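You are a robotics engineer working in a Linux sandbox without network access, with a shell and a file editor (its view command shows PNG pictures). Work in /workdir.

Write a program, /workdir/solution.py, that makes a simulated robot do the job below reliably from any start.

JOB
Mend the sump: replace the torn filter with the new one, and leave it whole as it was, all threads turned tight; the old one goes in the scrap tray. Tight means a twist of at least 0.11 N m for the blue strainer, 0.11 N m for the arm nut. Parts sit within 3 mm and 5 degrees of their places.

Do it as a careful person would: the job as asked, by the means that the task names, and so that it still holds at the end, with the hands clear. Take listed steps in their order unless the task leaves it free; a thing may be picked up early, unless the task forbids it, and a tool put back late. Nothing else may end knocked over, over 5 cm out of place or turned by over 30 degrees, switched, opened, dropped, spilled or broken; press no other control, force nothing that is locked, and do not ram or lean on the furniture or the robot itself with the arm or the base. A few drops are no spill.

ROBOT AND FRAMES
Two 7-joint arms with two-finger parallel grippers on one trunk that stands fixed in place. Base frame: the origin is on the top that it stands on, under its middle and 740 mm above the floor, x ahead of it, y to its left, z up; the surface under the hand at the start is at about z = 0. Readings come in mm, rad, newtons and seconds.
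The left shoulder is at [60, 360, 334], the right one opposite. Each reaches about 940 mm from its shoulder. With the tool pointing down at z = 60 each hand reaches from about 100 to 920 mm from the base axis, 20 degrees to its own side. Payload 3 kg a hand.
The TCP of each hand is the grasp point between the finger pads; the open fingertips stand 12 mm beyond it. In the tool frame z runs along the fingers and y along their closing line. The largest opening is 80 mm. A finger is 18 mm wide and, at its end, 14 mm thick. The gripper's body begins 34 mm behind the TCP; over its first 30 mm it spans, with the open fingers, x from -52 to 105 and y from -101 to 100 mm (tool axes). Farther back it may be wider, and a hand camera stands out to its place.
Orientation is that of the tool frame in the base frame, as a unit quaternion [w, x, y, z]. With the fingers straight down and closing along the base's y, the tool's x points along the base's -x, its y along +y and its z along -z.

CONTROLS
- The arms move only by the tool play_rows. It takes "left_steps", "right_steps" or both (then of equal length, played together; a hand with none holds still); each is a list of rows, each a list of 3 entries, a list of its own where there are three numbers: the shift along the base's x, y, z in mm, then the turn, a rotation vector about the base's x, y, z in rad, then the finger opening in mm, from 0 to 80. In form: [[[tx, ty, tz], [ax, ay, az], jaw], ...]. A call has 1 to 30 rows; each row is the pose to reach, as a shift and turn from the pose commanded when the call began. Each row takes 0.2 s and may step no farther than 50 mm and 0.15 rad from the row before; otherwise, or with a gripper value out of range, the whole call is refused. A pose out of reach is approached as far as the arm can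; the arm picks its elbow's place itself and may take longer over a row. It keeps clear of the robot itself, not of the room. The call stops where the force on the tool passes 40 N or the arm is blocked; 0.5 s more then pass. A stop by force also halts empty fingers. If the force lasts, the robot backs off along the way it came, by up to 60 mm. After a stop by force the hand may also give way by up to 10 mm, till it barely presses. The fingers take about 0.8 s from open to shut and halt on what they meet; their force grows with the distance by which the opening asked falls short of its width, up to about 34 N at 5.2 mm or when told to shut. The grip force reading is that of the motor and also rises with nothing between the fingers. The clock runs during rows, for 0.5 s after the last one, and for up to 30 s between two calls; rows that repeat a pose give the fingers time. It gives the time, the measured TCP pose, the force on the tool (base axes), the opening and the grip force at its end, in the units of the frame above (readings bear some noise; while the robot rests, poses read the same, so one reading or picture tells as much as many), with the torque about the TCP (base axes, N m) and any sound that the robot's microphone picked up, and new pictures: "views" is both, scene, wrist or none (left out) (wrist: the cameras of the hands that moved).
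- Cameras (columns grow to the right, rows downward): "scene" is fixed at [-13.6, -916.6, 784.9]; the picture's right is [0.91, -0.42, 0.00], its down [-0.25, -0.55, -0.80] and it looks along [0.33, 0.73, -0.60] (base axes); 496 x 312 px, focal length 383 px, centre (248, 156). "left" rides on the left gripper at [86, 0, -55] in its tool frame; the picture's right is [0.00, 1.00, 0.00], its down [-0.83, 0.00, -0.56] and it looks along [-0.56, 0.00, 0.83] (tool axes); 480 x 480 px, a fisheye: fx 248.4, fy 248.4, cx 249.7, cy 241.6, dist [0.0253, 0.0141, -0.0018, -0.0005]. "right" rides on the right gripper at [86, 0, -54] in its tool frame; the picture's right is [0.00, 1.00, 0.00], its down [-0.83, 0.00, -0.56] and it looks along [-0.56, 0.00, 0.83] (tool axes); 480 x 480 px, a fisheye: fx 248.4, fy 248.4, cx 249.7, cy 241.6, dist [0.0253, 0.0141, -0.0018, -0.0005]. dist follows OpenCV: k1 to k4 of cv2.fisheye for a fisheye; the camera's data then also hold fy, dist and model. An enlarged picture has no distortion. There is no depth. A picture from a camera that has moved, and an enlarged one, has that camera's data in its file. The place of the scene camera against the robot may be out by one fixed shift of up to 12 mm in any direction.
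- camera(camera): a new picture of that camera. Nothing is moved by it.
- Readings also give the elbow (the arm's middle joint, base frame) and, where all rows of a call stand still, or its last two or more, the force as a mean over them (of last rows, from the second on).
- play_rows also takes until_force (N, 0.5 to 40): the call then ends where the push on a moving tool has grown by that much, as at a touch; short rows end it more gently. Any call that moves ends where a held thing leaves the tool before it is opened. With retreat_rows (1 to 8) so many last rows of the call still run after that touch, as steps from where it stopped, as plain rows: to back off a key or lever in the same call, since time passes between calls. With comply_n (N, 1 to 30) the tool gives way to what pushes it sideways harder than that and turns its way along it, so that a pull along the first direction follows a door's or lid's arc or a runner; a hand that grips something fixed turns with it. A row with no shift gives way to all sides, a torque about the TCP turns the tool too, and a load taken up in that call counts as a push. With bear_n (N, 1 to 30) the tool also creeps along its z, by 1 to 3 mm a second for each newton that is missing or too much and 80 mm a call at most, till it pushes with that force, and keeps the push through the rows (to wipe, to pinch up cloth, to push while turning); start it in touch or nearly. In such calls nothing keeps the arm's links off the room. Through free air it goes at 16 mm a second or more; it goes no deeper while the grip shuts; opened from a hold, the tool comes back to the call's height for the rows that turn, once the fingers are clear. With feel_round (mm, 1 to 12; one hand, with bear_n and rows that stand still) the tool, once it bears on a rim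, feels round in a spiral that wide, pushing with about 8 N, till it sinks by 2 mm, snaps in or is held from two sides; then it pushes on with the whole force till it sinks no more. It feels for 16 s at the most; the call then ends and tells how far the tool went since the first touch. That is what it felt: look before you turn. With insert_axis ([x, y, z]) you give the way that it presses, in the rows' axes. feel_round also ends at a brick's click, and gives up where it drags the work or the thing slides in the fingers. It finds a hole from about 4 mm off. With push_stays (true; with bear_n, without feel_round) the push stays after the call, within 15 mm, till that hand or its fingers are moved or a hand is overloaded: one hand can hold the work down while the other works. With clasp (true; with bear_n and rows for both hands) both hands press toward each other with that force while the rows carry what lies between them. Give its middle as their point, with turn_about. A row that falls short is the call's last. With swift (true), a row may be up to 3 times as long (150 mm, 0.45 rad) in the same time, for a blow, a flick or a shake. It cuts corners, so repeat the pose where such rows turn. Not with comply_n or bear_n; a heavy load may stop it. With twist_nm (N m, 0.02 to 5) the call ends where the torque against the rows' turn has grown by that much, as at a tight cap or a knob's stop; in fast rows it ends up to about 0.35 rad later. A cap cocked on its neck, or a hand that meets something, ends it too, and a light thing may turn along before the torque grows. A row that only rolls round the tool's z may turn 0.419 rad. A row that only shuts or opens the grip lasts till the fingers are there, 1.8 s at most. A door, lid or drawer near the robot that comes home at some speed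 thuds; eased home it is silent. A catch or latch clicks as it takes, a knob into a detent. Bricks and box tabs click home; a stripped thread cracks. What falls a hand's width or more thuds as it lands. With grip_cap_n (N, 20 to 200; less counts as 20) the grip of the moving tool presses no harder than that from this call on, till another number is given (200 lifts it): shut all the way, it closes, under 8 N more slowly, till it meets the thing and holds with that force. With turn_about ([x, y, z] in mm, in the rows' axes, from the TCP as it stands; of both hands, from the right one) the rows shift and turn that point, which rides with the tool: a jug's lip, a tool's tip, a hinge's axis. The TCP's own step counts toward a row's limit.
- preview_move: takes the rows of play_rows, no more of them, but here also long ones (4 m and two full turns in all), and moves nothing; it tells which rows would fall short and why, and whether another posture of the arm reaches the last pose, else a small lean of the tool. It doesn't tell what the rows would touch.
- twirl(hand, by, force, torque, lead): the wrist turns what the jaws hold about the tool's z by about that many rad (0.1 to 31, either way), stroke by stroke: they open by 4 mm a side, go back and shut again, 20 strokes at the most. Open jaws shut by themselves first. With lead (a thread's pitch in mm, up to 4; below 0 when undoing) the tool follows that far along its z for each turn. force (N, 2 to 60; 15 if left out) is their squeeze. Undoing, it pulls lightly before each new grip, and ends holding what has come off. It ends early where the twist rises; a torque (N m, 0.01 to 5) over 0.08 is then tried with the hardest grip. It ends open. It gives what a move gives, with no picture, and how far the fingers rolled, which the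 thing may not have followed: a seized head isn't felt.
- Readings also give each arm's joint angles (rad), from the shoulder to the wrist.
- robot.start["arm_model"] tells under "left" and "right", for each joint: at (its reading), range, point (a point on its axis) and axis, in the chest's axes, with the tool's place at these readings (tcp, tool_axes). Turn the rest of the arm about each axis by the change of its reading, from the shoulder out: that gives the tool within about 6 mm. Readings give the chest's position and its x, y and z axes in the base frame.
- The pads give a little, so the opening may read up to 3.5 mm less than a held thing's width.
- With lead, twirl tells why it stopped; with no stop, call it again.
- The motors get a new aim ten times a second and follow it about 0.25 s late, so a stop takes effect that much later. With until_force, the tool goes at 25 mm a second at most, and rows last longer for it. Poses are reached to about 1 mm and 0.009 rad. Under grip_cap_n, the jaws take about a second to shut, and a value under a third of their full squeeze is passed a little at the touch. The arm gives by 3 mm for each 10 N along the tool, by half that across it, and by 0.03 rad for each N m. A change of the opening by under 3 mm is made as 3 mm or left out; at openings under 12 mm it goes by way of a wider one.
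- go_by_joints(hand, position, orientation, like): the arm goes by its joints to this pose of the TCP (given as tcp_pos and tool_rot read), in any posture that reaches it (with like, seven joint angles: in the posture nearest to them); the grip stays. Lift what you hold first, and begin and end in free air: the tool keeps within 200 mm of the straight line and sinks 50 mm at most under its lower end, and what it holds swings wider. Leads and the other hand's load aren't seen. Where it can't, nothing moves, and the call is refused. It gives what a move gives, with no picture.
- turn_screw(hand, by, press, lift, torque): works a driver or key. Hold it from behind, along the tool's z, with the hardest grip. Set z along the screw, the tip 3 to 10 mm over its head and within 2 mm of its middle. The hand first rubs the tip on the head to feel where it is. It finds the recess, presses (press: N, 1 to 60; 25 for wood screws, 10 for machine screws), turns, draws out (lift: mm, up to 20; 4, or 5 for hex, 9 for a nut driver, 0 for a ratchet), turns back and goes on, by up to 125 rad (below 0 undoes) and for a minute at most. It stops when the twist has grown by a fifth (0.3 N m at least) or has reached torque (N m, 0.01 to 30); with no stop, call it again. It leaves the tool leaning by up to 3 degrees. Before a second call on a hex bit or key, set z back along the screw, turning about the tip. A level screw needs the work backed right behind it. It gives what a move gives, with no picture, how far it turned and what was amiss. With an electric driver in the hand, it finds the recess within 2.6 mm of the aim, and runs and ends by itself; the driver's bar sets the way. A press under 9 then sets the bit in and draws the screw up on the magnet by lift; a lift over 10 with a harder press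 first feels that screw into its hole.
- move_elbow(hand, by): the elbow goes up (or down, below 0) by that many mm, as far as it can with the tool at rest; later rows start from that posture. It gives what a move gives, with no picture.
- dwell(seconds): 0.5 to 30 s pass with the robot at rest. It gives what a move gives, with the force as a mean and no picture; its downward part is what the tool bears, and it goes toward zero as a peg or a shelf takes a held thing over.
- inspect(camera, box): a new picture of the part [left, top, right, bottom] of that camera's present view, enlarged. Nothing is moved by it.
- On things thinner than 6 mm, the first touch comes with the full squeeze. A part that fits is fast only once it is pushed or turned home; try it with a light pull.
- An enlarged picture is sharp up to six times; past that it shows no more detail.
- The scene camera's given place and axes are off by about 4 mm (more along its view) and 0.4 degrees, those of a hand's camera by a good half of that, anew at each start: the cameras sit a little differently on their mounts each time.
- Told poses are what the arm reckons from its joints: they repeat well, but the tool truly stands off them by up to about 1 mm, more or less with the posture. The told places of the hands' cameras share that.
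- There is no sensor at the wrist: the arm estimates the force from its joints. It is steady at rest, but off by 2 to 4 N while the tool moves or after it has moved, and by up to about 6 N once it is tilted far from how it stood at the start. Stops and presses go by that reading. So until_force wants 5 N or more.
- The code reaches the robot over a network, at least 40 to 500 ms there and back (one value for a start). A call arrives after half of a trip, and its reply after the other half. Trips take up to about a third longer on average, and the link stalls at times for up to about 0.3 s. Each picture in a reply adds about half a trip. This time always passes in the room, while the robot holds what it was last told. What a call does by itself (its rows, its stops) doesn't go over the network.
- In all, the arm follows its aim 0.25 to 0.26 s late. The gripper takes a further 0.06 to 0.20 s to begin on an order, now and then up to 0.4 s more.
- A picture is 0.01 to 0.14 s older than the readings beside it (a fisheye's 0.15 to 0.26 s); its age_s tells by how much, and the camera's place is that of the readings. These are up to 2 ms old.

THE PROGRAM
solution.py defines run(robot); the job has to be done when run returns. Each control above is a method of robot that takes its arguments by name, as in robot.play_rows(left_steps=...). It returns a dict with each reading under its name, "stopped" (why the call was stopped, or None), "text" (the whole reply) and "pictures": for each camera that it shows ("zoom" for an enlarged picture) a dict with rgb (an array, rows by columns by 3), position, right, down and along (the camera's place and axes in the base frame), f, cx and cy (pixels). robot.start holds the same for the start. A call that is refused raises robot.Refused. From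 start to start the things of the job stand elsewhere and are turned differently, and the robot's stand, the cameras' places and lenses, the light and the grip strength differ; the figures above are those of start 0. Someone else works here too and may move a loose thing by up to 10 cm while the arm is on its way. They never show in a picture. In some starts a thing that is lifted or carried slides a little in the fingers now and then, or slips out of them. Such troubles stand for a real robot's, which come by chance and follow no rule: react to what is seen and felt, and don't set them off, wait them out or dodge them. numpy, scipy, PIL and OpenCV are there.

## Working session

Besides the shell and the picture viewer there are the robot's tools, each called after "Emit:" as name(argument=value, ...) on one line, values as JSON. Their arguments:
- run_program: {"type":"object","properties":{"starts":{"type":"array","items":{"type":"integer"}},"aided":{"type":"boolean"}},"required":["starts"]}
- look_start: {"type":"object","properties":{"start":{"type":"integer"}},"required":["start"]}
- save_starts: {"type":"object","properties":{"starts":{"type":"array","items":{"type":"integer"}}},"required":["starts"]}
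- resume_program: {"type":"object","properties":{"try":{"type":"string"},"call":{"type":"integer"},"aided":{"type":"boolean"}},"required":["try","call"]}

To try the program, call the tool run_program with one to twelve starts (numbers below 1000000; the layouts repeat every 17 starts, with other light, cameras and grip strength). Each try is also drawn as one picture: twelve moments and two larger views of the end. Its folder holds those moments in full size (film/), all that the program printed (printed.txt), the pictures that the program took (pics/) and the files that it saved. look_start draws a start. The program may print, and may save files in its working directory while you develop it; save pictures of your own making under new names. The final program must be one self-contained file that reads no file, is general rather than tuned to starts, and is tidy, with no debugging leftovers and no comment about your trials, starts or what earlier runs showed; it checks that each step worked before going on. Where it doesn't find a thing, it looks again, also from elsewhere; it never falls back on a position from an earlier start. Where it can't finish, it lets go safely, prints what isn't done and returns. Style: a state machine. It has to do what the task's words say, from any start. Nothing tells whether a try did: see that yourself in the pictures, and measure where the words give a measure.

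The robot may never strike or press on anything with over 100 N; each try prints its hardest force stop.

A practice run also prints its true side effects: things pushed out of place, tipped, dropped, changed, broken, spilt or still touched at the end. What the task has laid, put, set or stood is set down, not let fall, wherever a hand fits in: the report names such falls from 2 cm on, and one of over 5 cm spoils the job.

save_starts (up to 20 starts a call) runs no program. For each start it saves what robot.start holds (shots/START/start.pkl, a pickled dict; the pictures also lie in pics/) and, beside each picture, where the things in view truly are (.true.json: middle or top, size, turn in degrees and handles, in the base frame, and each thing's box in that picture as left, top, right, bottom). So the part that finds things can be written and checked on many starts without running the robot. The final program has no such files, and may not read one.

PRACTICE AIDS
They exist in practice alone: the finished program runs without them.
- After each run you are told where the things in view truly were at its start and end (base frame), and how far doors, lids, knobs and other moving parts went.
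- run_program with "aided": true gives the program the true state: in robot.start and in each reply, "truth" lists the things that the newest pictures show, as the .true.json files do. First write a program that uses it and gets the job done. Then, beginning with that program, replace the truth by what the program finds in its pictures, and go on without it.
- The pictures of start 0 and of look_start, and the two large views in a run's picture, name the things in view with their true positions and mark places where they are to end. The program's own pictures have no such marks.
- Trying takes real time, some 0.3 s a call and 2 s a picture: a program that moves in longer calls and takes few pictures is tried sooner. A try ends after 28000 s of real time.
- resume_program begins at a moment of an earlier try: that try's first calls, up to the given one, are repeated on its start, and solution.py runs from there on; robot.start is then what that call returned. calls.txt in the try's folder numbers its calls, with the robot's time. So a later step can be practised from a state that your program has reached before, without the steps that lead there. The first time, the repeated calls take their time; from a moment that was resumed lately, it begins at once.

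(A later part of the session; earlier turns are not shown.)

```bash
cd /workdir && ls && wc -l src/* && cat src/a_geom.py src/b_parts.py
```

```text
base_x.py
cam_x.py
dv.py
kin_x.py
mont.py
pics
runs
shots
solution.py
src
start0
tmp
  191 src/a_geom.py
  108 src/b_parts.py
  237 src/c_vision.py
  166 src/d_arm.py
   63 src/e_bench.py
  765 total
"""Mend the dishwasher sump: swap the torn filter for the new one and close the sump up again.

Lengths are in mm and poses are 4 x 4 matrices in the base frame. Things are found with the hand
cameras, by fitting models of the parts to the pictures.
"""
import math
from dataclasses import dataclass

import cv2
import numpy as np
from scipy import ndimage
from scipy.spatial.transform import Rotation

# ---------------------------------------------------------------------------------------------
# Poses
# ---------------------------------------------------------------------------------------------

TOOL_DOWN = np.diag([-1.0, 1.0, -1.0, 1.0])


def pose(shift=(0, 0, 0), turn=(0, 0, 0)):
    """The pose with this shift and this rotation vector."""
    matrix = np.eye(4)
    matrix[:3, :3] = Rotation.from_rotvec(turn).as_matrix()
    matrix[:3, 3] = shift
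    return matrix


def flat(x, y, z=0.0, yaw=0.0):
    """An upright pose; yaw is in degrees."""
    return pose((x, y, z), (0, 0, math.radians(yaw)))


def tool_pose(point, yaw, tilt=0.0):
    """The tool pointing down, leaning by tilt about its closing line (camera low if above 0)."""
    return flat(*point, yaw) @ pose(turn=(0, -math.radians(tilt), 0)) @ TOOL_DOWN


def inverse(matrix):
    return np.linalg.inv(matrix)


def apply(matrix, points):
    return np.asarray(points, float) @ matrix[:3, :3].T + matrix[:3, 3]


def lifted(matrix, height):
    return pose((0, 0, height)) @ matrix


def turn_of(matrix):
    return Rotation.from_matrix(matrix[:3, :3]).as_rotvec()


def yaw_of(matrix):
    """The heading in degrees, read from the y axis, which a lean of the tool leaves level."""
    return math.degrees(math.atan2(-matrix[0, 1], matrix[1, 1]))


def lean_of(matrix):
    """The angle in degrees between the pose's z axis and straight up."""
    return math.degrees(math.acos(np.clip(matrix[2, 2], -1, 1)))


def gap(first, second):
    """The level distance between two poses."""
    return float(np.linalg.norm(first[:2, 3] - second[:2, 3]))


def wrapped(degrees):
    return (degrees + 180.0) % 360.0 - 180.0


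# ---------------------------------------------------------------------------------------------
# Shapes
# ---------------------------------------------------------------------------------------------

class Solid:
    """A convex outline (counter-clockwise) drawn up from z0 to z1."""

    def __init__(self, outline, z0, z1, smooth=False):
        self.outline = np.array(outline, float)
        self.z0, self.z1, self.smooth = z0, z1, smooth
        sides = np.roll(self.outline, -1, 0) - self.outline
        outward = np.c_[sides[:, 1], -sides[:, 0]] / np.linalg.norm(sides, axis=1)[:, None]
        self.normals = np.r_[np.c_[outward, np.zeros(len(outward))], [[0, 0, 1], [0, 0, -1]]]
        self.offsets = np.r_[(outward * self.outline).sum(1), z1, -z0]
        self.corners = np.r_[self.ring(z0), self.ring(z1)]
        ends = np.r_[np.roll(self.ring(z0), -1, 0), np.roll(self.ring(z1), -1, 0)]
        self.skin = self.corners if smooth else np.r_[self.corners, (self.corners + ends) / 2]

    def ring(self, z):
        return np.c_[self.outline, np.full(len(self.outline), z)]

    def hides(self, points, eye):
        """Which points are hidden from the eye by this solid."""
        outside = points @ self.normals.T - (self.offsets - 0.3)
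        rate = (eye - points) @ self.normals.T
        with np.errstate(divide="ignore", invalid="ignore"):
            crossing = -outside / rate
        enter = np.where(rate < 0, crossing, 0).max(1)
        leave = np.where(rate >= 0, crossing, 1).min(1)
        return np.maximum(enter, 0) < np.minimum(leave, 1)

    def uprights(self, eye):
        """The upright edges that show: every corner, or the two sides of a round solid."""
        if not self.smooth:
            return self.outline
        centre = self.outline.mean(0)
        radius = np.linalg.norm(self.outline[0] - centre)
        away = eye[:2] - centre
        if np.linalg.norm(away) < 1.05 * radius:
            return np.zeros((0, 2))
        spread = math.acos(radius / np.linalg.norm(away))
        angles = math.atan2(away[1], away[0]) + np.array([-spread, spread])
        return centre + radius * np.c_[np.cos(angles), np.sin(angles)]


def circle(radius, x=0.0, y=0.0):
    angles = np.arange(36) * math.tau / 36
    return np.c_[x + radius * np.cos(angles), y + radius * np.sin(angles)]


def rectangle(x0, x1, y0, y1):
    return np.array([[x0, y0], [x1, y0], [x1, y1], [x0, y1]], float)


def cylinder(radius, z0, z1, x=0.0, y=0.0):
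    return Solid(circle(radius, x, y), z0, z1, smooth=True)


def block(x0, x1, y0, y1, z0, z1):
    return Solid(rectangle(x0, x1, y0, y1), z0, z1)


def along_line(starts, ends, spacing=3.0):
    """Points and directions spread over straight pieces."""
    points, directions = [np.zeros((0, 3))], [np.zeros((0, 3))]
    for start, end in zip(starts, ends):
        length = np.linalg.norm(end - start)
        count = max(1, int(length / spacing))
        points.append(start + ((np.arange(count) + 0.5) / count)[:, None] * (end - start))
        directions.append(np.tile((end - start) / length, (count, 1)))
    return np.concatenate(points), np.concatenate(directions)


class Shape:
    """Solids that hide what is behind them, and the loops of edges that show in a picture."""

    def __init__(self, solids, loops):
        self.solids, self.loops = solids, loops
        rings = [np.c_[outline, np.full(len(outline), z)] for outline, z in loops]
        self.points, self.directions = along_line(
            np.concatenate(rings), np.concatenate([np.roll(ring, -1, 0) for ring in rings]))
        self.corners = np.concatenate([solid.corners for solid in solids])

    def edges(self, eye):
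        """Points and directions of the edges, with the upright ones as the eye sees them."""
        feet, heads = [], []
        for solid in self.solids:
            for x, y in solid.uprights(eye):
                if solid.z1 - solid.z0 > 6:
                    feet.append(np.array([x, y, solid.z0 + 1]))
                    heads.append(np.array([x, y, solid.z1 - 2]))
        points, directions = along_line(feet, heads, 2.0)
        return np.r_[self.points, points], np.r_[self.directions, directions]

    def hides(self, points, eye):
        return np.any([solid.hides(points, eye) for solid in self.solids], axis=0)


def joined(placed):
    """One shape from (shape, pose) pairs; the poses are plain shifts."""
    solids, loops = [], []
    for shape, where in placed:
        shift, rise = where[:2, 3], where[2, 3]
        solids += [Solid(s.outline + shift, s.z0 + rise, s.z1 + rise, s.smooth) for s in shape.solids]
        loops += [(outline + shift, z + rise) for outline, z in shape.loops]
    return Shape(solids, loops)


def cloud(solids, spacing=12.0):
    """Points all through the solids' bounding boxes that lie in the solids, for clearance tests."""
    clouds = []
    for solid in solids:
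        spans = zip(solid.corners.min(0), solid.corners.max(0))
        axes = [np.linspace(low, high, 2 + int((high - low) / spacing)) for low, high in spans]
        points = np.stack(np.meshgrid(*axes), -1).reshape(-1, 3)
        clouds += [points[(points @ solid.normals.T - solid.offsets).max(1) < 0.5], solid.corners[::3]]
    return np.concatenate(clouds)

# ---------------------------------------------------------------------------------------------
# The things of the job. Each has its origin under its middle; the sump's long axis is its y.
# ---------------------------------------------------------------------------------------------

SPINDLE_Y, WELL_Y = -45.0, 40.0


def sump_shape():
    walls = [block(-66.5, -55, -100.5, 100.5, 50, 70), block(55, 66.5, -100.5, 100.5, 50, 70),
             block(-55, 55, -100.5, -89, 50, 70), block(-55, 55, 89, 100.5, 50, 70),
             block(-66.5, -63.5, -100.5, 100.5, 70, 76), block(63.5, 66.5, -100.5, 100.5, 70, 76),
             block(-63.5, 63.5, -100.5, -97.5, 70, 76), block(-63.5, 63.5, 97.5, 100.5, 70, 76)]
    solids = [block(-85, 85, -130, 130, 0, 12), block(-66.5, 66.5, -100.5, 100.5, 12, 50), *walls,
              cylinder(12, 50, 112, y=SPINDLE_Y), cylinder(7, 112, 135, y=SPINDLE_Y),
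              cylinder(5, 135, 148, y=SPINDLE_Y)]
    loops = [(rectangle(-85, 85, -130, 130), 12), (rectangle(-66.5, 66.5, -100.5, 100.5), 12),
             (rectangle(-66.5, 66.5, -100.5, 100.5), 76)]
    return Shape(solids, loops)


def nut_shape():
    return Shape([cylinder(15.7, 0, 18), cylinder(13, 18, 21)],
                 [(circle(15.7), 0), (circle(15.7), 18)])


def spray_arm_shape():
    blade = np.array([[14, 15], [18, 60], [8, 150], [-8, 150], [-18, 60], [-14, 15]], float)
    return Shape([cylinder(20, 0, 22), Solid(blade, 6, 18), Solid(-blade, 6, 18)],
                 [(circle(20), 22), (circle(20), 0), (circle(8), 22), (blade, 18), (-blade, 18)])


def strainer_shape():
    return Shape([cylinder(16, 0, 25), cylinder(25, 25, 29), cylinder(16.7, 29, 50)],
                 [(circle(16), 0), (circle(25), 25), (circle(25), 29), (circle(16.7), 49)])


def screen_shape():
    plate, fin = rectangle(-61, 61, -95, 95), rectangle(-25, 25, -14, -2)
    return Shape([Solid(plate, 0, 2), Solid(fin, 2, 21)],
                 [(plate, 2), (fin, 2), (fin, 21), (circle(18, y=WELL_Y), 2),
                  (circle(15, y=SPINDLE_Y), 2)])


def filter_shape():
    return Shape([cylinder(24, 0, 57)], [(circle(24), 0), (circle(24), 57), (circle(19), 57)])


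def tray_shape():
    walls = [block(-65, -60, -55, 55, 4, 28), block(60, 65, -55, 55, 4, 28),
             block(-60, 60, -55, -50, 4, 28), block(-60, 60, 50, 55, 4, 28)]
    return Shape([block(-65, 65, -55, 55, 0, 4), *walls],
                 [(rectangle(-65, 65, -55, 55), 0), (rectangle(-65, 65, -55, 55), 28)])


def finger_solids(opening):
    """The two fingers in the tool's frame, tips first."""
    solids = []
    for side in (1, -1):
        for half_width, near, far, z0, z1 in ((10, -0.5, 15, -4, 13), (10.5, -0.5, 20, -12, -4),
                                              (11.5, 5, 26, -20, -12), (12, 10, 29, -34, -20)):
            ys = sorted((side * (opening / 2 + near), side * (opening / 2 + far)))
            solids.append(block(-half_width, half_width, *ys, z0, z1))
    return solids


@dataclass(eq=False)
class Thing:
    name: str
    shape: Shape
    colour: str
    round: bool = False
    seat: np.ndarray = None       # its pose in the sump
    hold: tuple = None            # the point at which the fingers take it
    width: float = 0.0            # its width there
    grip_yaws: tuple = ()         # the tool's yaws that fit at the sump; none if all do
    pitch: float = 0.0            # of its thread
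    thread: float = 0.0           # how far it sinks from the thread's start to its seat
    pose: np.ndarray = None       # where it was last seen or put; None if not known

    def __post_init__(self):
        corners = self.shape.corners
        self.height = corners[:, 2].max()
        self.radius = np.linalg.norm(corners[:, :2], axis=1).max()
        self.middle = np.array([0, 0, self.height / 2])
        self.cloud = cloud(self.shape.solids)
        self.yaw_step = 8 if self.radius > 100 else 15


def make_things():
    """The parts by name, in the order in which the sump comes apart, and the new filter."""
    beside_spindle = (-90, -75, -105)
    things = [
        Thing("arm nut", nut_shape(), "grey", True, flat(0, SPINDLE_Y, 135), (0, 0, 14.5), 31,
              pitch=2, thread=12),
        Thing("spray arm", spray_arm_shape(), "grey", False, flat(0, SPINDLE_Y, 112), (0, 0, 15), 40,
              grip_yaws=(-90, 90)),
        Thing("blue strainer", strainer_shape(), "blue", True, flat(0, WELL_Y, 47), (0, 0, 45), 33,
              grip_yaws=(-45, -135), pitch=4, thread=4),
        Thing("steel screen", screen_shape(), "grey", False, flat(0, 0, 70), (0, -3, 17.5), 50,
              grip_yaws=(90,)),
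        Thing("torn filter", filter_shape(), "brown", True, flat(0, WELL_Y, 12), (0, 0, 52), 48,
              grip_yaws=beside_spindle),
        Thing("filter", filter_shape(), "grey", True, flat(0, WELL_Y, 12), (0, 0, 52), 48,
              grip_yaws=beside_spindle),
        Thing("scrap tray", tray_shape(), "red"),
        Thing("sump", sump_shape(), "any")]
    return {thing.name: thing for thing in things}
```

```bash
cd /workdir && cat src/c_vision.py
```

```text
# ---------------------------------------------------------------------------------------------
# Seeing
# ---------------------------------------------------------------------------------------------

ON_A_TOP = np.array([50, 50, 1e-3, 1e-5, 1e-5, 1.0])    # how free a pose is: shifts, then turns
IN_THE_GRIP = np.array([5, 0.7, 5, 0.01, 0.2, 0.02])
MOUNT_PLAY = np.array([2.5, 2.5, 2.5, 0.006, 0.006, 0.006])


class View:
    """A picture of a hand camera, with the tool's pose and opening when it was taken."""

    def __init__(self, picture, tool, opening, mount):
        self.picture, self.tool, self.opening = picture, tool, opening
        self.told = np.eye(4)
        self.told[:3] = np.column_stack(
            [picture[key] for key in ("right", "down", "along", "position")])
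        self.remount(mount)
        rgb = picture["rgb"].astype(np.float32)
        self.log = np.log(cv2.GaussianBlur(rgb, (0, 0), 0.7) + 8)
        self.usable = self.free_of_hand(rgb)
        self.colours = self.sort_colours(rgb)

    def remount(self, mount):
        """Take the camera to sit off its told place by mount."""
        self.camera = self.told @ mount
        self.to_camera = inverse(self.camera)
        self.eye = self.camera[:3, 3]

    def pixels(self, local):
        """Where points that are given in the camera's axes show in the fisheye picture."""
        lens = self.picture
        side = np.hypot(local[..., 0], local[..., 1]) + 1e-9
        angle = np.minimum(np.arctan2(side, local[..., 2]), 1.7)
        scale = angle * np.polyval([*lens["dist"][::-1], 1.0], angle ** 2) / side
        return np.stack([lens["cx"] + lens["f"] * scale * local[..., 0],
                         lens["cy"] + lens["fy"] * scale * local[..., 1]], -1)

    def project(self, points):
        return self.pixels(apply(self.to_camera, points))

    def read(self, image, pixels):
        """The image's values at these pixels; zero outside of it."""
        grid = pixels.astype(np.float32).reshape(-1, pixels.shape[-2], 2)
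        values = cv2.remap(image, grid, None, cv2.INTER_LINEAR)
        return values.reshape(pixels.shape[:-1] + image.shape[2:])

    def paint(self, image, solids, where, value=1.0):
        for solid in solids:
            hull = cv2.convexHull(self.project(apply(where, solid.skin)).astype(np.float32))
            cv2.fillConvexPoly(image, np.round(hull * 8).astype(np.int32), value, shift=3)
        return image

    def free_of_hand(self, rgb):
        """One where the picture shows the room: inside the lens's circle, and not the gripper."""
        rows, columns = np.indices(rgb.shape[:2])
        inside = np.hypot(columns - self.picture["cx"], rows - self.picture["cy"]) < 276
        usable = inside.astype(np.float32)
        usable[:2] = usable[-2:] = usable[:, :2] = usable[:, -2:] = 0
        self.paint(usable, finger_solids(self.opening), self.tool, 0.0)
        brow = self.project(apply(self.tool, [(19, y, -32) for y in range(-120, 121, 10)]))
        below = np.r_[brow, [[2 * rgb.shape[1], 2 * rgb.shape[0]], [-rgb.shape[1], 2 * rgb.shape[0]]]]
        cv2.fillPoly(usable, [np.round(below).astype(np.int32)], 0.0)
        return usable

    def sort_colours(self, rgb):
        """Masks of the colours that matter, with the gripper's white body taken as neutral."""
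        log = np.log(cv2.GaussianBlur(rgb, (0, 0), 1.0) + 4)
        white = np.median(log[-30:-4, 190:310].reshape(-1, 3), axis=0)
        red, green, blue = np.moveaxis(log - white, -1, 0)
        warm, yellow = red - green, green - blue
        masks = {"green": (warm < -0.11) & (yellow > -0.06) & (yellow - warm > 0.17),
                 "red": (warm > 0.55) & (yellow < 0.3),
                 "blue": (warm < -0.1) & (yellow < -0.2),
                 "brown": (warm > 0.17) & (yellow > 0.3)}
        masks["grey"] = ~np.any(list(masks.values()), axis=0)
        masks["any"] = ~masks["green"]
        return {name: mask.astype(np.float32) for name, mask in masks.items()}

    def hidden_by(self, others):
        """The usable part of the picture, without what these (shape, pose) pairs cover."""
        covered = np.zeros_like(self.usable)
        for shape, where in others:
            self.paint(covered, shape.solids, where)
        return self.usable * (1 - cv2.dilate(covered, np.ones((5, 5))))


def shown_edges(view, shape, where, others):
    """The shape's edge points that the view shows, and their normals in the picture."""
    eye = apply(inverse(where), view.eye)
    points, directions = shape.edges(eye)
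    world = apply(where, points)
    pixels = view.project(world)
    keep = ~shape.hides(points, eye) & (view.read(view.usable, pixels) > 0.99)
    for other, other_where in others:
        back = inverse(other_where)
        keep &= ~other.hides(apply(back, world), apply(back, view.eye))
    tangents = view.project(apply(where, points + directions)) - pixels
    tangents /= np.linalg.norm(tangents, axis=1)[:, None] + 1e-9
    return points[keep], pixels[keep], np.c_[-tangents[:, 1], tangents[:, 0]][keep]


def nearest_edges(view, pixels, normals, reach):
    """How far along each normal the picture's likeliest edge lies, and how strong it is."""
    steps = np.arange(-reach - 1, reach + 1.01, 0.5)
    line = pixels[:, None] + steps[:, None] * normals[:, None]
    sideways = (normals[:, ::-1] * [1, -1])[:, None]
    profile = sum(view.read(view.log, line + k * sideways) for k in (-1, 0, 1)) / 3
    slope = profile[:, 2:] - profile[:, :-2]
    shade = slope.mean(-1, keepdims=True)
    strength = np.sqrt(shade[..., 0] ** 2 + 3 * ((slope - shade) ** 2).sum(-1))
    before, middle, after = strength[:, :-2], strength[:, 1:-1], strength[:, 2:]
    peaks = (middle >= before) & (middle > after) & (view.read(view.usable, line)[:, 2:-2] > 0.99)
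    best = np.argmax(peaks * np.sqrt(middle) * np.exp(-(steps[2:-2] / reach) ** 2), axis=1)
    before, middle, after, peaks = (a[np.arange(len(best)), best]
                                    for a in (before, middle, after, peaks))
    fine = 0.25 * (after - before) / np.maximum(2 * middle - before - after, 1e-6)
    return steps[2:-2][best] + np.clip(fine, -0.25, 0.25), middle * peaks


def fit_edges(views, shape, start, others=(), freedom=ON_A_TOP, axes=None, mount=None,
              reaches=(8, 6, 4, 3, 2.5, 2.5)):
    """Move the shape till its edges lie on those in the views; with a mount, fit the camera's too.

    Returns the pose, the share of the shown edges that it explains, and the mount.
    """
    spread = freedom if mount is None else np.r_[freedom, MOUNT_PLAY]
    axes = pose(apply(start, shape.corners.mean(0))) if axes is None else axes
    change, share = np.zeros(len(spread)), 0.0

    def place(values):
        if mount is not None:
            for view in views:
                view.remount(mount @ pose(values[6:9], values[9:]))
        return axes @ pose(values[:3], values[3:6]) @ inverse(axes) @ start

    for reach in reaches:
        where = place(change)
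        shown = [shown_edges(view, shape, where, others) for view in views]
        if min(len(points) for points, _, _ in shown) < 12:
            return where, 0.0, mount
        found = [nearest_edges(view, pixels, normals, reach)
                 for view, (_, pixels, normals) in zip(views, shown)]
        offsets, strengths = (np.concatenate(values) for values in zip(*found))

        def moved(values):
            there = place(values)
            return np.concatenate([((view.project(apply(there, points)) - pixels) * normals).sum(1)
                                   for view, (points, pixels, normals) in zip(views, shown)])

        slopes = np.column_stack([moved(change + step) * 100 for step in np.diag(spread / 100)])
        step, misses = np.zeros(len(spread)), offsets
        for width in (reach, reach / 2, reach / 3, reach / 4):
            weights = np.minimum(strengths / 0.06, 1) ** 2 / (1 + (misses / width) ** 2) ** 2
            step = np.linalg.solve(slopes.T @ (weights[:, None] * slopes) + np.eye(len(spread)),
                                   slopes.T @ (weights * offsets) - change / spread)
            misses = offsets - slopes @ step
        change = change + step * spread
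        share = float(np.mean((abs(misses) < 1.0) & (strengths > 0.025)))
    where = place(change)
    return where, share, None if mount is None else mount @ pose(change[6:9], change[9:])


def outline_score(view, thing, where, usable):
    """Near one if the thing's colour fills its outline in the picture and stops there."""
    own = view.paint(np.zeros_like(usable), thing.shape.solids, where)
    left, top, width, height = cv2.boundingRect(own.astype(np.uint8))
    box = np.s_[max(top - 6, 0):top + height + 6, max(left - 6, 0):left + width + 6]
    own, usable, colour = own[box], usable[box], view.colours[thing.colour][box]
    halo = (cv2.dilate(own, np.ones((11, 11))) - own) * usable
    inside = own * usable
    if inside.sum() < max(30, 0.4 * own.sum()) or halo.sum() < 30:
        return 0.0
    return float((colour * inside).sum() / inside.sum() - (colour * halo).sum() / halo.sum())


def slide_outline(view, thing, where, usable):
    """Shift and turn the thing on its top to the best outline score."""
    score = outline_score(view, thing, where, usable)
    arm = max(thing.radius, 25.0)
    for step in (10, 5, 2.5):
        moves = [flat(step, 0), flat(-step, 0), flat(0, step), flat(0, -step)]
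        if not (thing.round and abs(where[2, 2]) > 0.9):
            moves += [flat(0, 0, 0, sign * math.degrees(step / arm)) for sign in (1, -1)]
        for _ in range(12):
            middle = pose(apply(where, thing.middle))
            trials = [middle @ move @ inverse(middle) @ where for move in moves]
            scores = [outline_score(view, thing, trial, usable) for trial in trials]
            if max(scores) <= score + 1e-4:
                break
            score, where = max(scores), trials[int(np.argmax(scores))]
    return where, score


def likely_places(view, thing, rest, usable, near, span, count=3, cell=4.0):
    """Poses within span of near where a plan of the picture looks like the thing resting so."""
    half = int((thing.radius + 40) / cell)
    axis = np.arange(-int(span / cell) - half, int(span / cell) + half + 1) * cell
    level = apply(rest, thing.middle)[2]
    xs, ys = np.meshgrid(near[0] + axis, near[1] + axis)
    pixels = view.project(np.stack([xs, ys, np.full_like(xs, level)], -1))
    seen = view.read(usable, pixels)
    plan = view.read(view.colours[thing.colour], pixels) * seen + 0.4 * (1 - seen)
    yaws = [0] if thing.round and abs(rest[2, 2]) > 0.9 else range(0, 360, thing.yaw_step)
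    responses = []
    for yaw in yaws:
        own = np.zeros((2 * half + 1, 2 * half + 1), np.float32)
        for solid in thing.shape.solids:
            corners = apply(flat(0, 0, 0, yaw) @ rest, solid.corners)[:, :2] / cell + half
            cv2.fillConvexPoly(own, cv2.convexHull(np.round(corners).astype(np.int32)), 1.0)
        halo = cv2.dilate(own, np.ones((13, 13))) - cv2.dilate(own, np.ones((5, 5)))
        responses.append(cv2.matchTemplate(plan, own / own.sum() - halo / halo.sum(), cv2.TM_CCORR))
    responses = np.array(responses)
    best = responses.max(0)
    peaks = np.argwhere((best == ndimage.maximum_filter(best, 9)) & (best > 0.25))
    peaks = sorted(peaks, key=lambda peak: -best[tuple(peak)])[:count]
    return [flat(xs[r + half, c + half], ys[r + half, c + half], 0,
                 yaws[int(np.argmax(responses[:, r, c]))]) @ rest for r, c in peaks]


def search(view, thing, others, near, span, rests):
    """The thing's pose on the table within span of near, resting in one of these ways, or None."""
    usable = view.hidden_by(others)
    found = []
    for rest in rests:
        for guess in likely_places(view, thing, rest, usable, near, span):
            guess, score = slide_outline(view, thing, guess, usable)
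            if score < 0.5:
                continue
            middle = pose(apply(guess, thing.middle))
            for yaw in (0, 180) if not thing.round else (0,):
                start = middle @ flat(0, 0, 0, yaw) @ inverse(middle) @ guess
                where, share, _ = fit_edges([view], thing.shape, start, others, ON_A_TOP)
                found.append((share + outline_score(view, thing, where, usable), share, where))
    quality, share, where = max(found, key=lambda entry: entry[0], default=(0, 0, None))
    return where if quality > 1.25 and share > 0.45 else None
```

```bash
cd /workdir && cat src/d_arm.py src/e_bench.py; cat dv.py mont.py
```

```text
# ---------------------------------------------------------------------------------------------
# Moving
# ---------------------------------------------------------------------------------------------

class Trouble(Exception):
    """A step didn't work out; it may be tried again."""


class Dropped(Trouble):
    """What the hand held has left it."""


HAND_BODY = cloud([block(-28, 28, -101, 101, -100, -34), block(-52, -28, -18, 18, -74, -36),
                   block(66, 106, -18, 18, -76, -35), cylinder(50, -250, -100)], 14)


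class Arm:
    """One arm: its readings, the pose it was last told, and what it holds."""

    def __init__(self, robot, side):
        self.robot, self.side = robot, side
        self.mirror = 1 if side == "left" else -1
        self.shoulder = np.add(robot.start["arm_model"][side]["point"][0],
                               robot.start["chest position"])
        self.note(robot.start)
        self.aim, self.jaw = self.tool, self.opening
        self.mount = np.eye(4)      # the camera's true place against the told one
        self.sump = None            # the sump's pose as this arm measures it
        self.held, self.grip = None, None       # a thing, and its pose in the tool

    def note(self, reply):
        w, x, y, z = reply[f"{self.side}_tool_rot"]
        self.tool = pose(reply[f"{self.side}_tcp_pos"], Rotation.from_quat([x, y, z, w]).as_rotvec())
        self.opening = reply[f"{self.side}_opening"]
        self.joints = reply[f"{self.side}_joint angles"]

    def bearing(self, point):
        """The point's direction from the shoulder in degrees, and its level distance."""
        x, y = point[:2] - self.shoulder[:2]
        return math.degrees(math.atan2(y, x)), math.hypot(x, y)

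    def at_bearing(self, degrees, distance, z):
        angle = math.radians(degrees)
        return np.array([self.shoulder[0] + distance * math.cos(angle),
                         self.shoulder[1] + distance * math.sin(angle), z])

    def easy_yaw(self, point):
        """The tool's yaw there at which the last joint is in the middle of its range."""
        return self.bearing(point)[0] - 45 * self.mirror

    def roll(self, tool):
        return wrapped(yaw_of(tool) - self.easy_yaw(tool[:3, 3]))

    def strain(self, tool):
        """Zero for a pose that is easy for the arm, one where a joint comes to its end."""
        along = tool[:3, 2]
        flange = tool[:3, 3] - 207 * along - self.shoulder
        outward = flange * [1, 1, 0]
        outward = outward - (outward @ along) * along
        stretch = np.linalg.norm(flange - 88 * outward / np.linalg.norm(outward))
        roll = abs(self.roll(tool))
        return max((265 - stretch) / 75, (stretch - 630) / 75, (roll - 90) / 60, 0.0) + roll / 2000

    def rows_for(self, poses, jaw):
        return [[list(map(float, there[:3, 3] - self.aim[:3, 3])),
                 list(map(float, turn_of(there @ inverse(self.aim)))), float(jaw)] for there in poses]

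    def play(self, poses, **options):
        """Go through these poses, one a row. Returns why the arm stopped early, or None."""
        while poses:
            turns = [np.linalg.norm(turn_of(there @ inverse(self.aim))) for there in poses[:30]]
            count = next((k for k, turn in enumerate(turns) if turn > 3.0), len(turns))
            now, poses = poses[:count], poses[count:]
            reply = self.robot.play_rows(**{f"{self.side}_steps": self.rows_for(now, self.jaw)},
                                         **options)
            self.note(reply)
            short = "out of reach" in reply["text"]
            gave_way = "bear_n" in options or "comply_n" in options
            self.aim = self.tool if reply["stopped"] or short or gave_way else now[-1]
            if self.held and self.opening < self.held.width - 10:
                raise Dropped(f"the {self.held.name} left the {self.side} hand")
            if reply["stopped"] or short:
                return reply["stopped"] or "out of reach"
        return None

    def between(self, start, end, share, round_base):
        """A pose on the way; the wrist turns the way that its last joint allows."""
        first, last = self.bearing(start[:3, 3]), self.bearing(end[:3, 3])
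        swing = self.roll(end) - self.roll(start) + last[0] - first[0]
        point = start[:3, 3] + share * (end[:3, 3] - start[:3, 3])
        if round_base:
            point = self.at_bearing(*np.add(first, share * np.subtract(last, first)), point[2])
        rest = turn_of(flat(0, 0, 0, -swing) @ end @ inverse(start))
        there = flat(0, 0, 0, share * swing) @ pose(turn=share * rest) @ start
        there[:3, 3] = point
        return there

    def path(self, start, end, step=42.0, round_base=False, turn_step=0.135):
        """The rows from start to end, with a gentle beginning and ending."""
        marks = [self.between(start, end, k / 8, round_base) for k in range(9)]
        rows = sum(max(np.linalg.norm(b[:3, 3] - a[:3, 3]) / step,
                       np.linalg.norm(turn_of(b @ inverse(a))) / turn_step)
                   for a, b in zip(marks, marks[1:]))
        count = max(1, math.ceil(rows))
        lengths = np.r_[0.5, np.ones(count - 1), 0.5] if count > 1 else np.ones(1)
        return [self.between(start, end, share, round_base)
                for share in np.cumsum(lengths) / lengths.sum()]

    def follow(self, poses):
        """Move through free air."""
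        stopped = self.play(poses)
        if stopped:
            raise Trouble(f"the {self.side} arm stopped on its way: {stopped}")

    def move(self, target, step=42.0):
        self.follow(self.path(self.aim, target, step))

    def settle(self, target):
        """Go to a pose close by, and take out what is left of the level error."""
        self.move(target, 20)
        for _ in range(2):
            error = (target[:3, 3] - self.tool[:3, 3]) * [1, 1, 0]
            if np.linalg.norm(error) < 0.45:
                break
            self.follow([pose(error) @ self.aim])

    def feel(self, target, force=7.0, step=4.0):
        """Go there slowly, but stop at a touch. Returns whether it touched."""
        return self.play(self.path(self.aim, target, step), until_force=force) is not None

    def rise(self, height):
        """Move up with the fingers as they are; False if something holds the tool back."""
        return not self.feel(lifted(self.aim, height), force=14, step=5)

    def open(self, opening):
        self.held, self.jaw = None, opening
        self.play([self.aim])

    def shut(self, width):
        """Shut the fingers; returns whether they hold something of this width."""
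        self.jaw = 0
        self.play([self.aim] * 2)
        return width - 4 < self.opening < width + 3

    def in_reach(self, poses):
        """Whether the robot itself finds that it can go through these poses."""
        rows = self.rows_for(poses, self.jaw)
        return "every row is in reach" in self.robot.preview_move(**{f"{self.side}_steps": rows})["text"]

    def raise_elbow(self):
        """Bring the elbow back up if it has drifted to the side."""
        if abs(self.joints[2]) > 0.9 and abs(self.joints[1]) > 0.5 or abs(self.joints[4]) > 0.7:
            self.note(self.robot.move_elbow(hand=self.side, by=200))
            self.aim = self.tool

    def look(self):
        picture = self.robot.camera(camera=self.side)["pictures"][self.side]
        return View(picture, self.tool, self.opening, self.mount)

    def body(self, opening):
        """Points of the hand, and of what it holds, in the tool's frame."""
        clouds = [HAND_BODY, cloud(finger_solids(opening), 20)]
        if self.held:
            clouds.append(apply(self.grip, self.held.cloud))
        return np.concatenate(clouds)

# ---------------------------------------------------------------------------------------------
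# The bench: what stands where, and where there is room
# ---------------------------------------------------------------------------------------------

CELL = 5.0
GRID = np.stack(np.meshgrid(np.arange(-200, 1000, CELL), np.arange(-1100, 1100, CELL),
                            indexing="ij"), -1)
UNKNOWN_HEIGHT = 285.0      # taken for all that is neither bare table nor a thing of the job
COLUMN_HEIGHT = 2000.0      # the robot's own uprights


def cells(points):
    index = np.round((points[..., :2] - GRID[0, 0]) / CELL).astype(int)
    return tuple(np.clip(index[..., k], 0, GRID.shape[k] - 1) for k in (0, 1))


def widened(image, margin):
    size = 2 * int(round(margin / CELL)) + 1
    return cv2.dilate(image, cv2.getStructuringElement(cv2.MORPH_ELLIPSE, (size, size)))


class Bench:
    def __init__(self, things, arms):
        self.things = things
        self.bare = np.zeros(GRID.shape[:2], bool)
        self.columns = np.zeros(GRID.shape[:2], np.float32)
        for centre, radius in [(arm.shoulder[:2], 72) for arm in arms] + [((0, 0), 65)]:
            self.columns[np.linalg.norm(GRID - centre, axis=-1) < radius] = COLUMN_HEIGHT

    def placed(self, without=None):
        """(shape, pose) of all things whose place is known."""
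        return [(thing.shape, thing.pose) for thing in self.things.values()
                if thing.pose is not None and thing is not without]

    def note_table(self, view):
        """Mark the table that this view shows to be bare."""
        green = cv2.erode(view.colours["green"] * view.usable, np.ones((3, 3)))
        pixels = view.project(np.dstack([GRID, np.zeros(GRID.shape[:2])]))
        near = np.linalg.norm(GRID - view.eye[:2], axis=-1) < 2.2 * view.eye[2]
        self.bare |= (view.read(green, pixels) > 0.99) & near

    def relief(self, placed):
        heights = np.zeros(GRID.shape[:2], np.float32)
        for shape, where in placed:
            for solid in shape.solids:
                corners = apply(where, solid.corners)
                layer = np.zeros_like(heights)
                outline = cv2.convexHull(np.c_[cells(corners)[::-1]].astype(np.int32))
                heights = np.maximum(heights, cv2.fillConvexPoly(layer, outline, corners[:, 2].max()))
        return heights

    def heights(self, without=None):
        """How high things stand on each cell, with a margin round them."""
        self.bare |= widened(self.relief(self.placed()), 20) > 0
        unknown = cv2.morphologyEx((~self.bare).astype(np.float32), cv2.MORPH_OPEN, np.ones((5, 5)))
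        heights = np.maximum(widened(unknown, 10) * UNKNOWN_HEIGHT, self.columns)
        return np.maximum(heights, widened(self.relief(self.placed(without)), 7))


def headroom(points, heights):
    """How far the nearest of these points is above what stands under it."""
    return float((points[:, 2] - heights[cells(points)]).min())

import pickle,glob,json,sys,time
for f in ['a_geom','b_parts','c_vision']: exec(open(f'/workdir/src/{f}.py').read())
from mont import mont
def toolpose(l,h):
    q=l[h+'_tool_rot'];T=np.eye(4);T[:3,:3]=Rotation.from_quat([*q[1:],q[0]]).as_matrix();T[:3,3]=l[h+'_tcp_pos'];return T
def oldview(f,h):
    d=pickle.load(open(f,'rb'));return View(d,toolpose(d['last'],h),d['last'][h+'_opening'],np.eye(4))
def startview(s,h):
    d=pickle.load(open(f'shots/{s}/start.pkl','rb'));return View(d['pictures'][h],toolpose(d,h),80,np.eye(4))
def colvis(v):
    C=dict(green=(0,160,0),red=(0,0,255),blue=(255,0,0),brown=(0,140,255),grey=(200,200,200))
    o=sum(v.colours[k][...,None]*np.array(c) for k,c in C.items())
    return (o*(0.4+0.6*v.usable[...,None])).astype(np.uint8)
def overlay(v,items,others=(),k=2,crop=None):
    im=cv2.resize(v.picture['rgb'][:,:,::-1],None,fx=k,fy=k,interpolation=cv2.INTER_CUBIC)
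    im=np.clip(im*(150/np.percentile(im,80)),0,255).astype(np.uint8)
    allp=[]
    for sh,w in items:
        p,px,n=shown_edges(v,sh,w,[o for o in list(items)+list(others) if o[0] is not sh])
        allp+=list(px)
        for u in (px+.5)*k-.5: cv2.circle(im,tuple(np.round(u*8).astype(int)),6,(0,255,255),-1,cv2.LINE_AA,3)
    if crop and len(allp):
        c=(np.mean([np.min(allp,0),np.max(allp,0)],0)*k).astype(int);x,y=np.clip(c-crop//2,0,480*k-crop);im=im[y:y+crop,x:x+crop]
    return im
import sys,cv2,numpy as np
def mont(files,out,cols=3,scale=1.0,labels=None):
    ims=[cv2.imread(f) if isinstance(f,str) else f for f in files]
    ims=[cv2.resize(i,None,fx=scale,fy=scale,interpolation=cv2.INTER_AREA if scale<1 else cv2.INTER_CUBIC) for i in ims]
    h=max(i.shape[0] for i in ims);w=max(i.shape[1] for i in ims)
    rows=(len(ims)+cols-1)//cols
    M=np.zeros((rows*h,cols*w,3),np.uint8)
    for k,i in enumerate(ims):
        r,c=divmod(k,cols);M[r*h:r*h+i.shape[0],c*w:c*w+i.shape[1]]=i
        lab=labels[k] if labels else (files[k][-26:] if isinstance(files[k],str) else str(k))
        cv2.putText(M,lab,(c*w+3,r*h+14),0,0.45,(0,255,255),1)
    cv2.imwrite(out,M)
if __name__=='__main__':
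    mont(sys.argv[4:],sys.argv[1],int(sys.argv[2]),float(sys.argv[3]))
```

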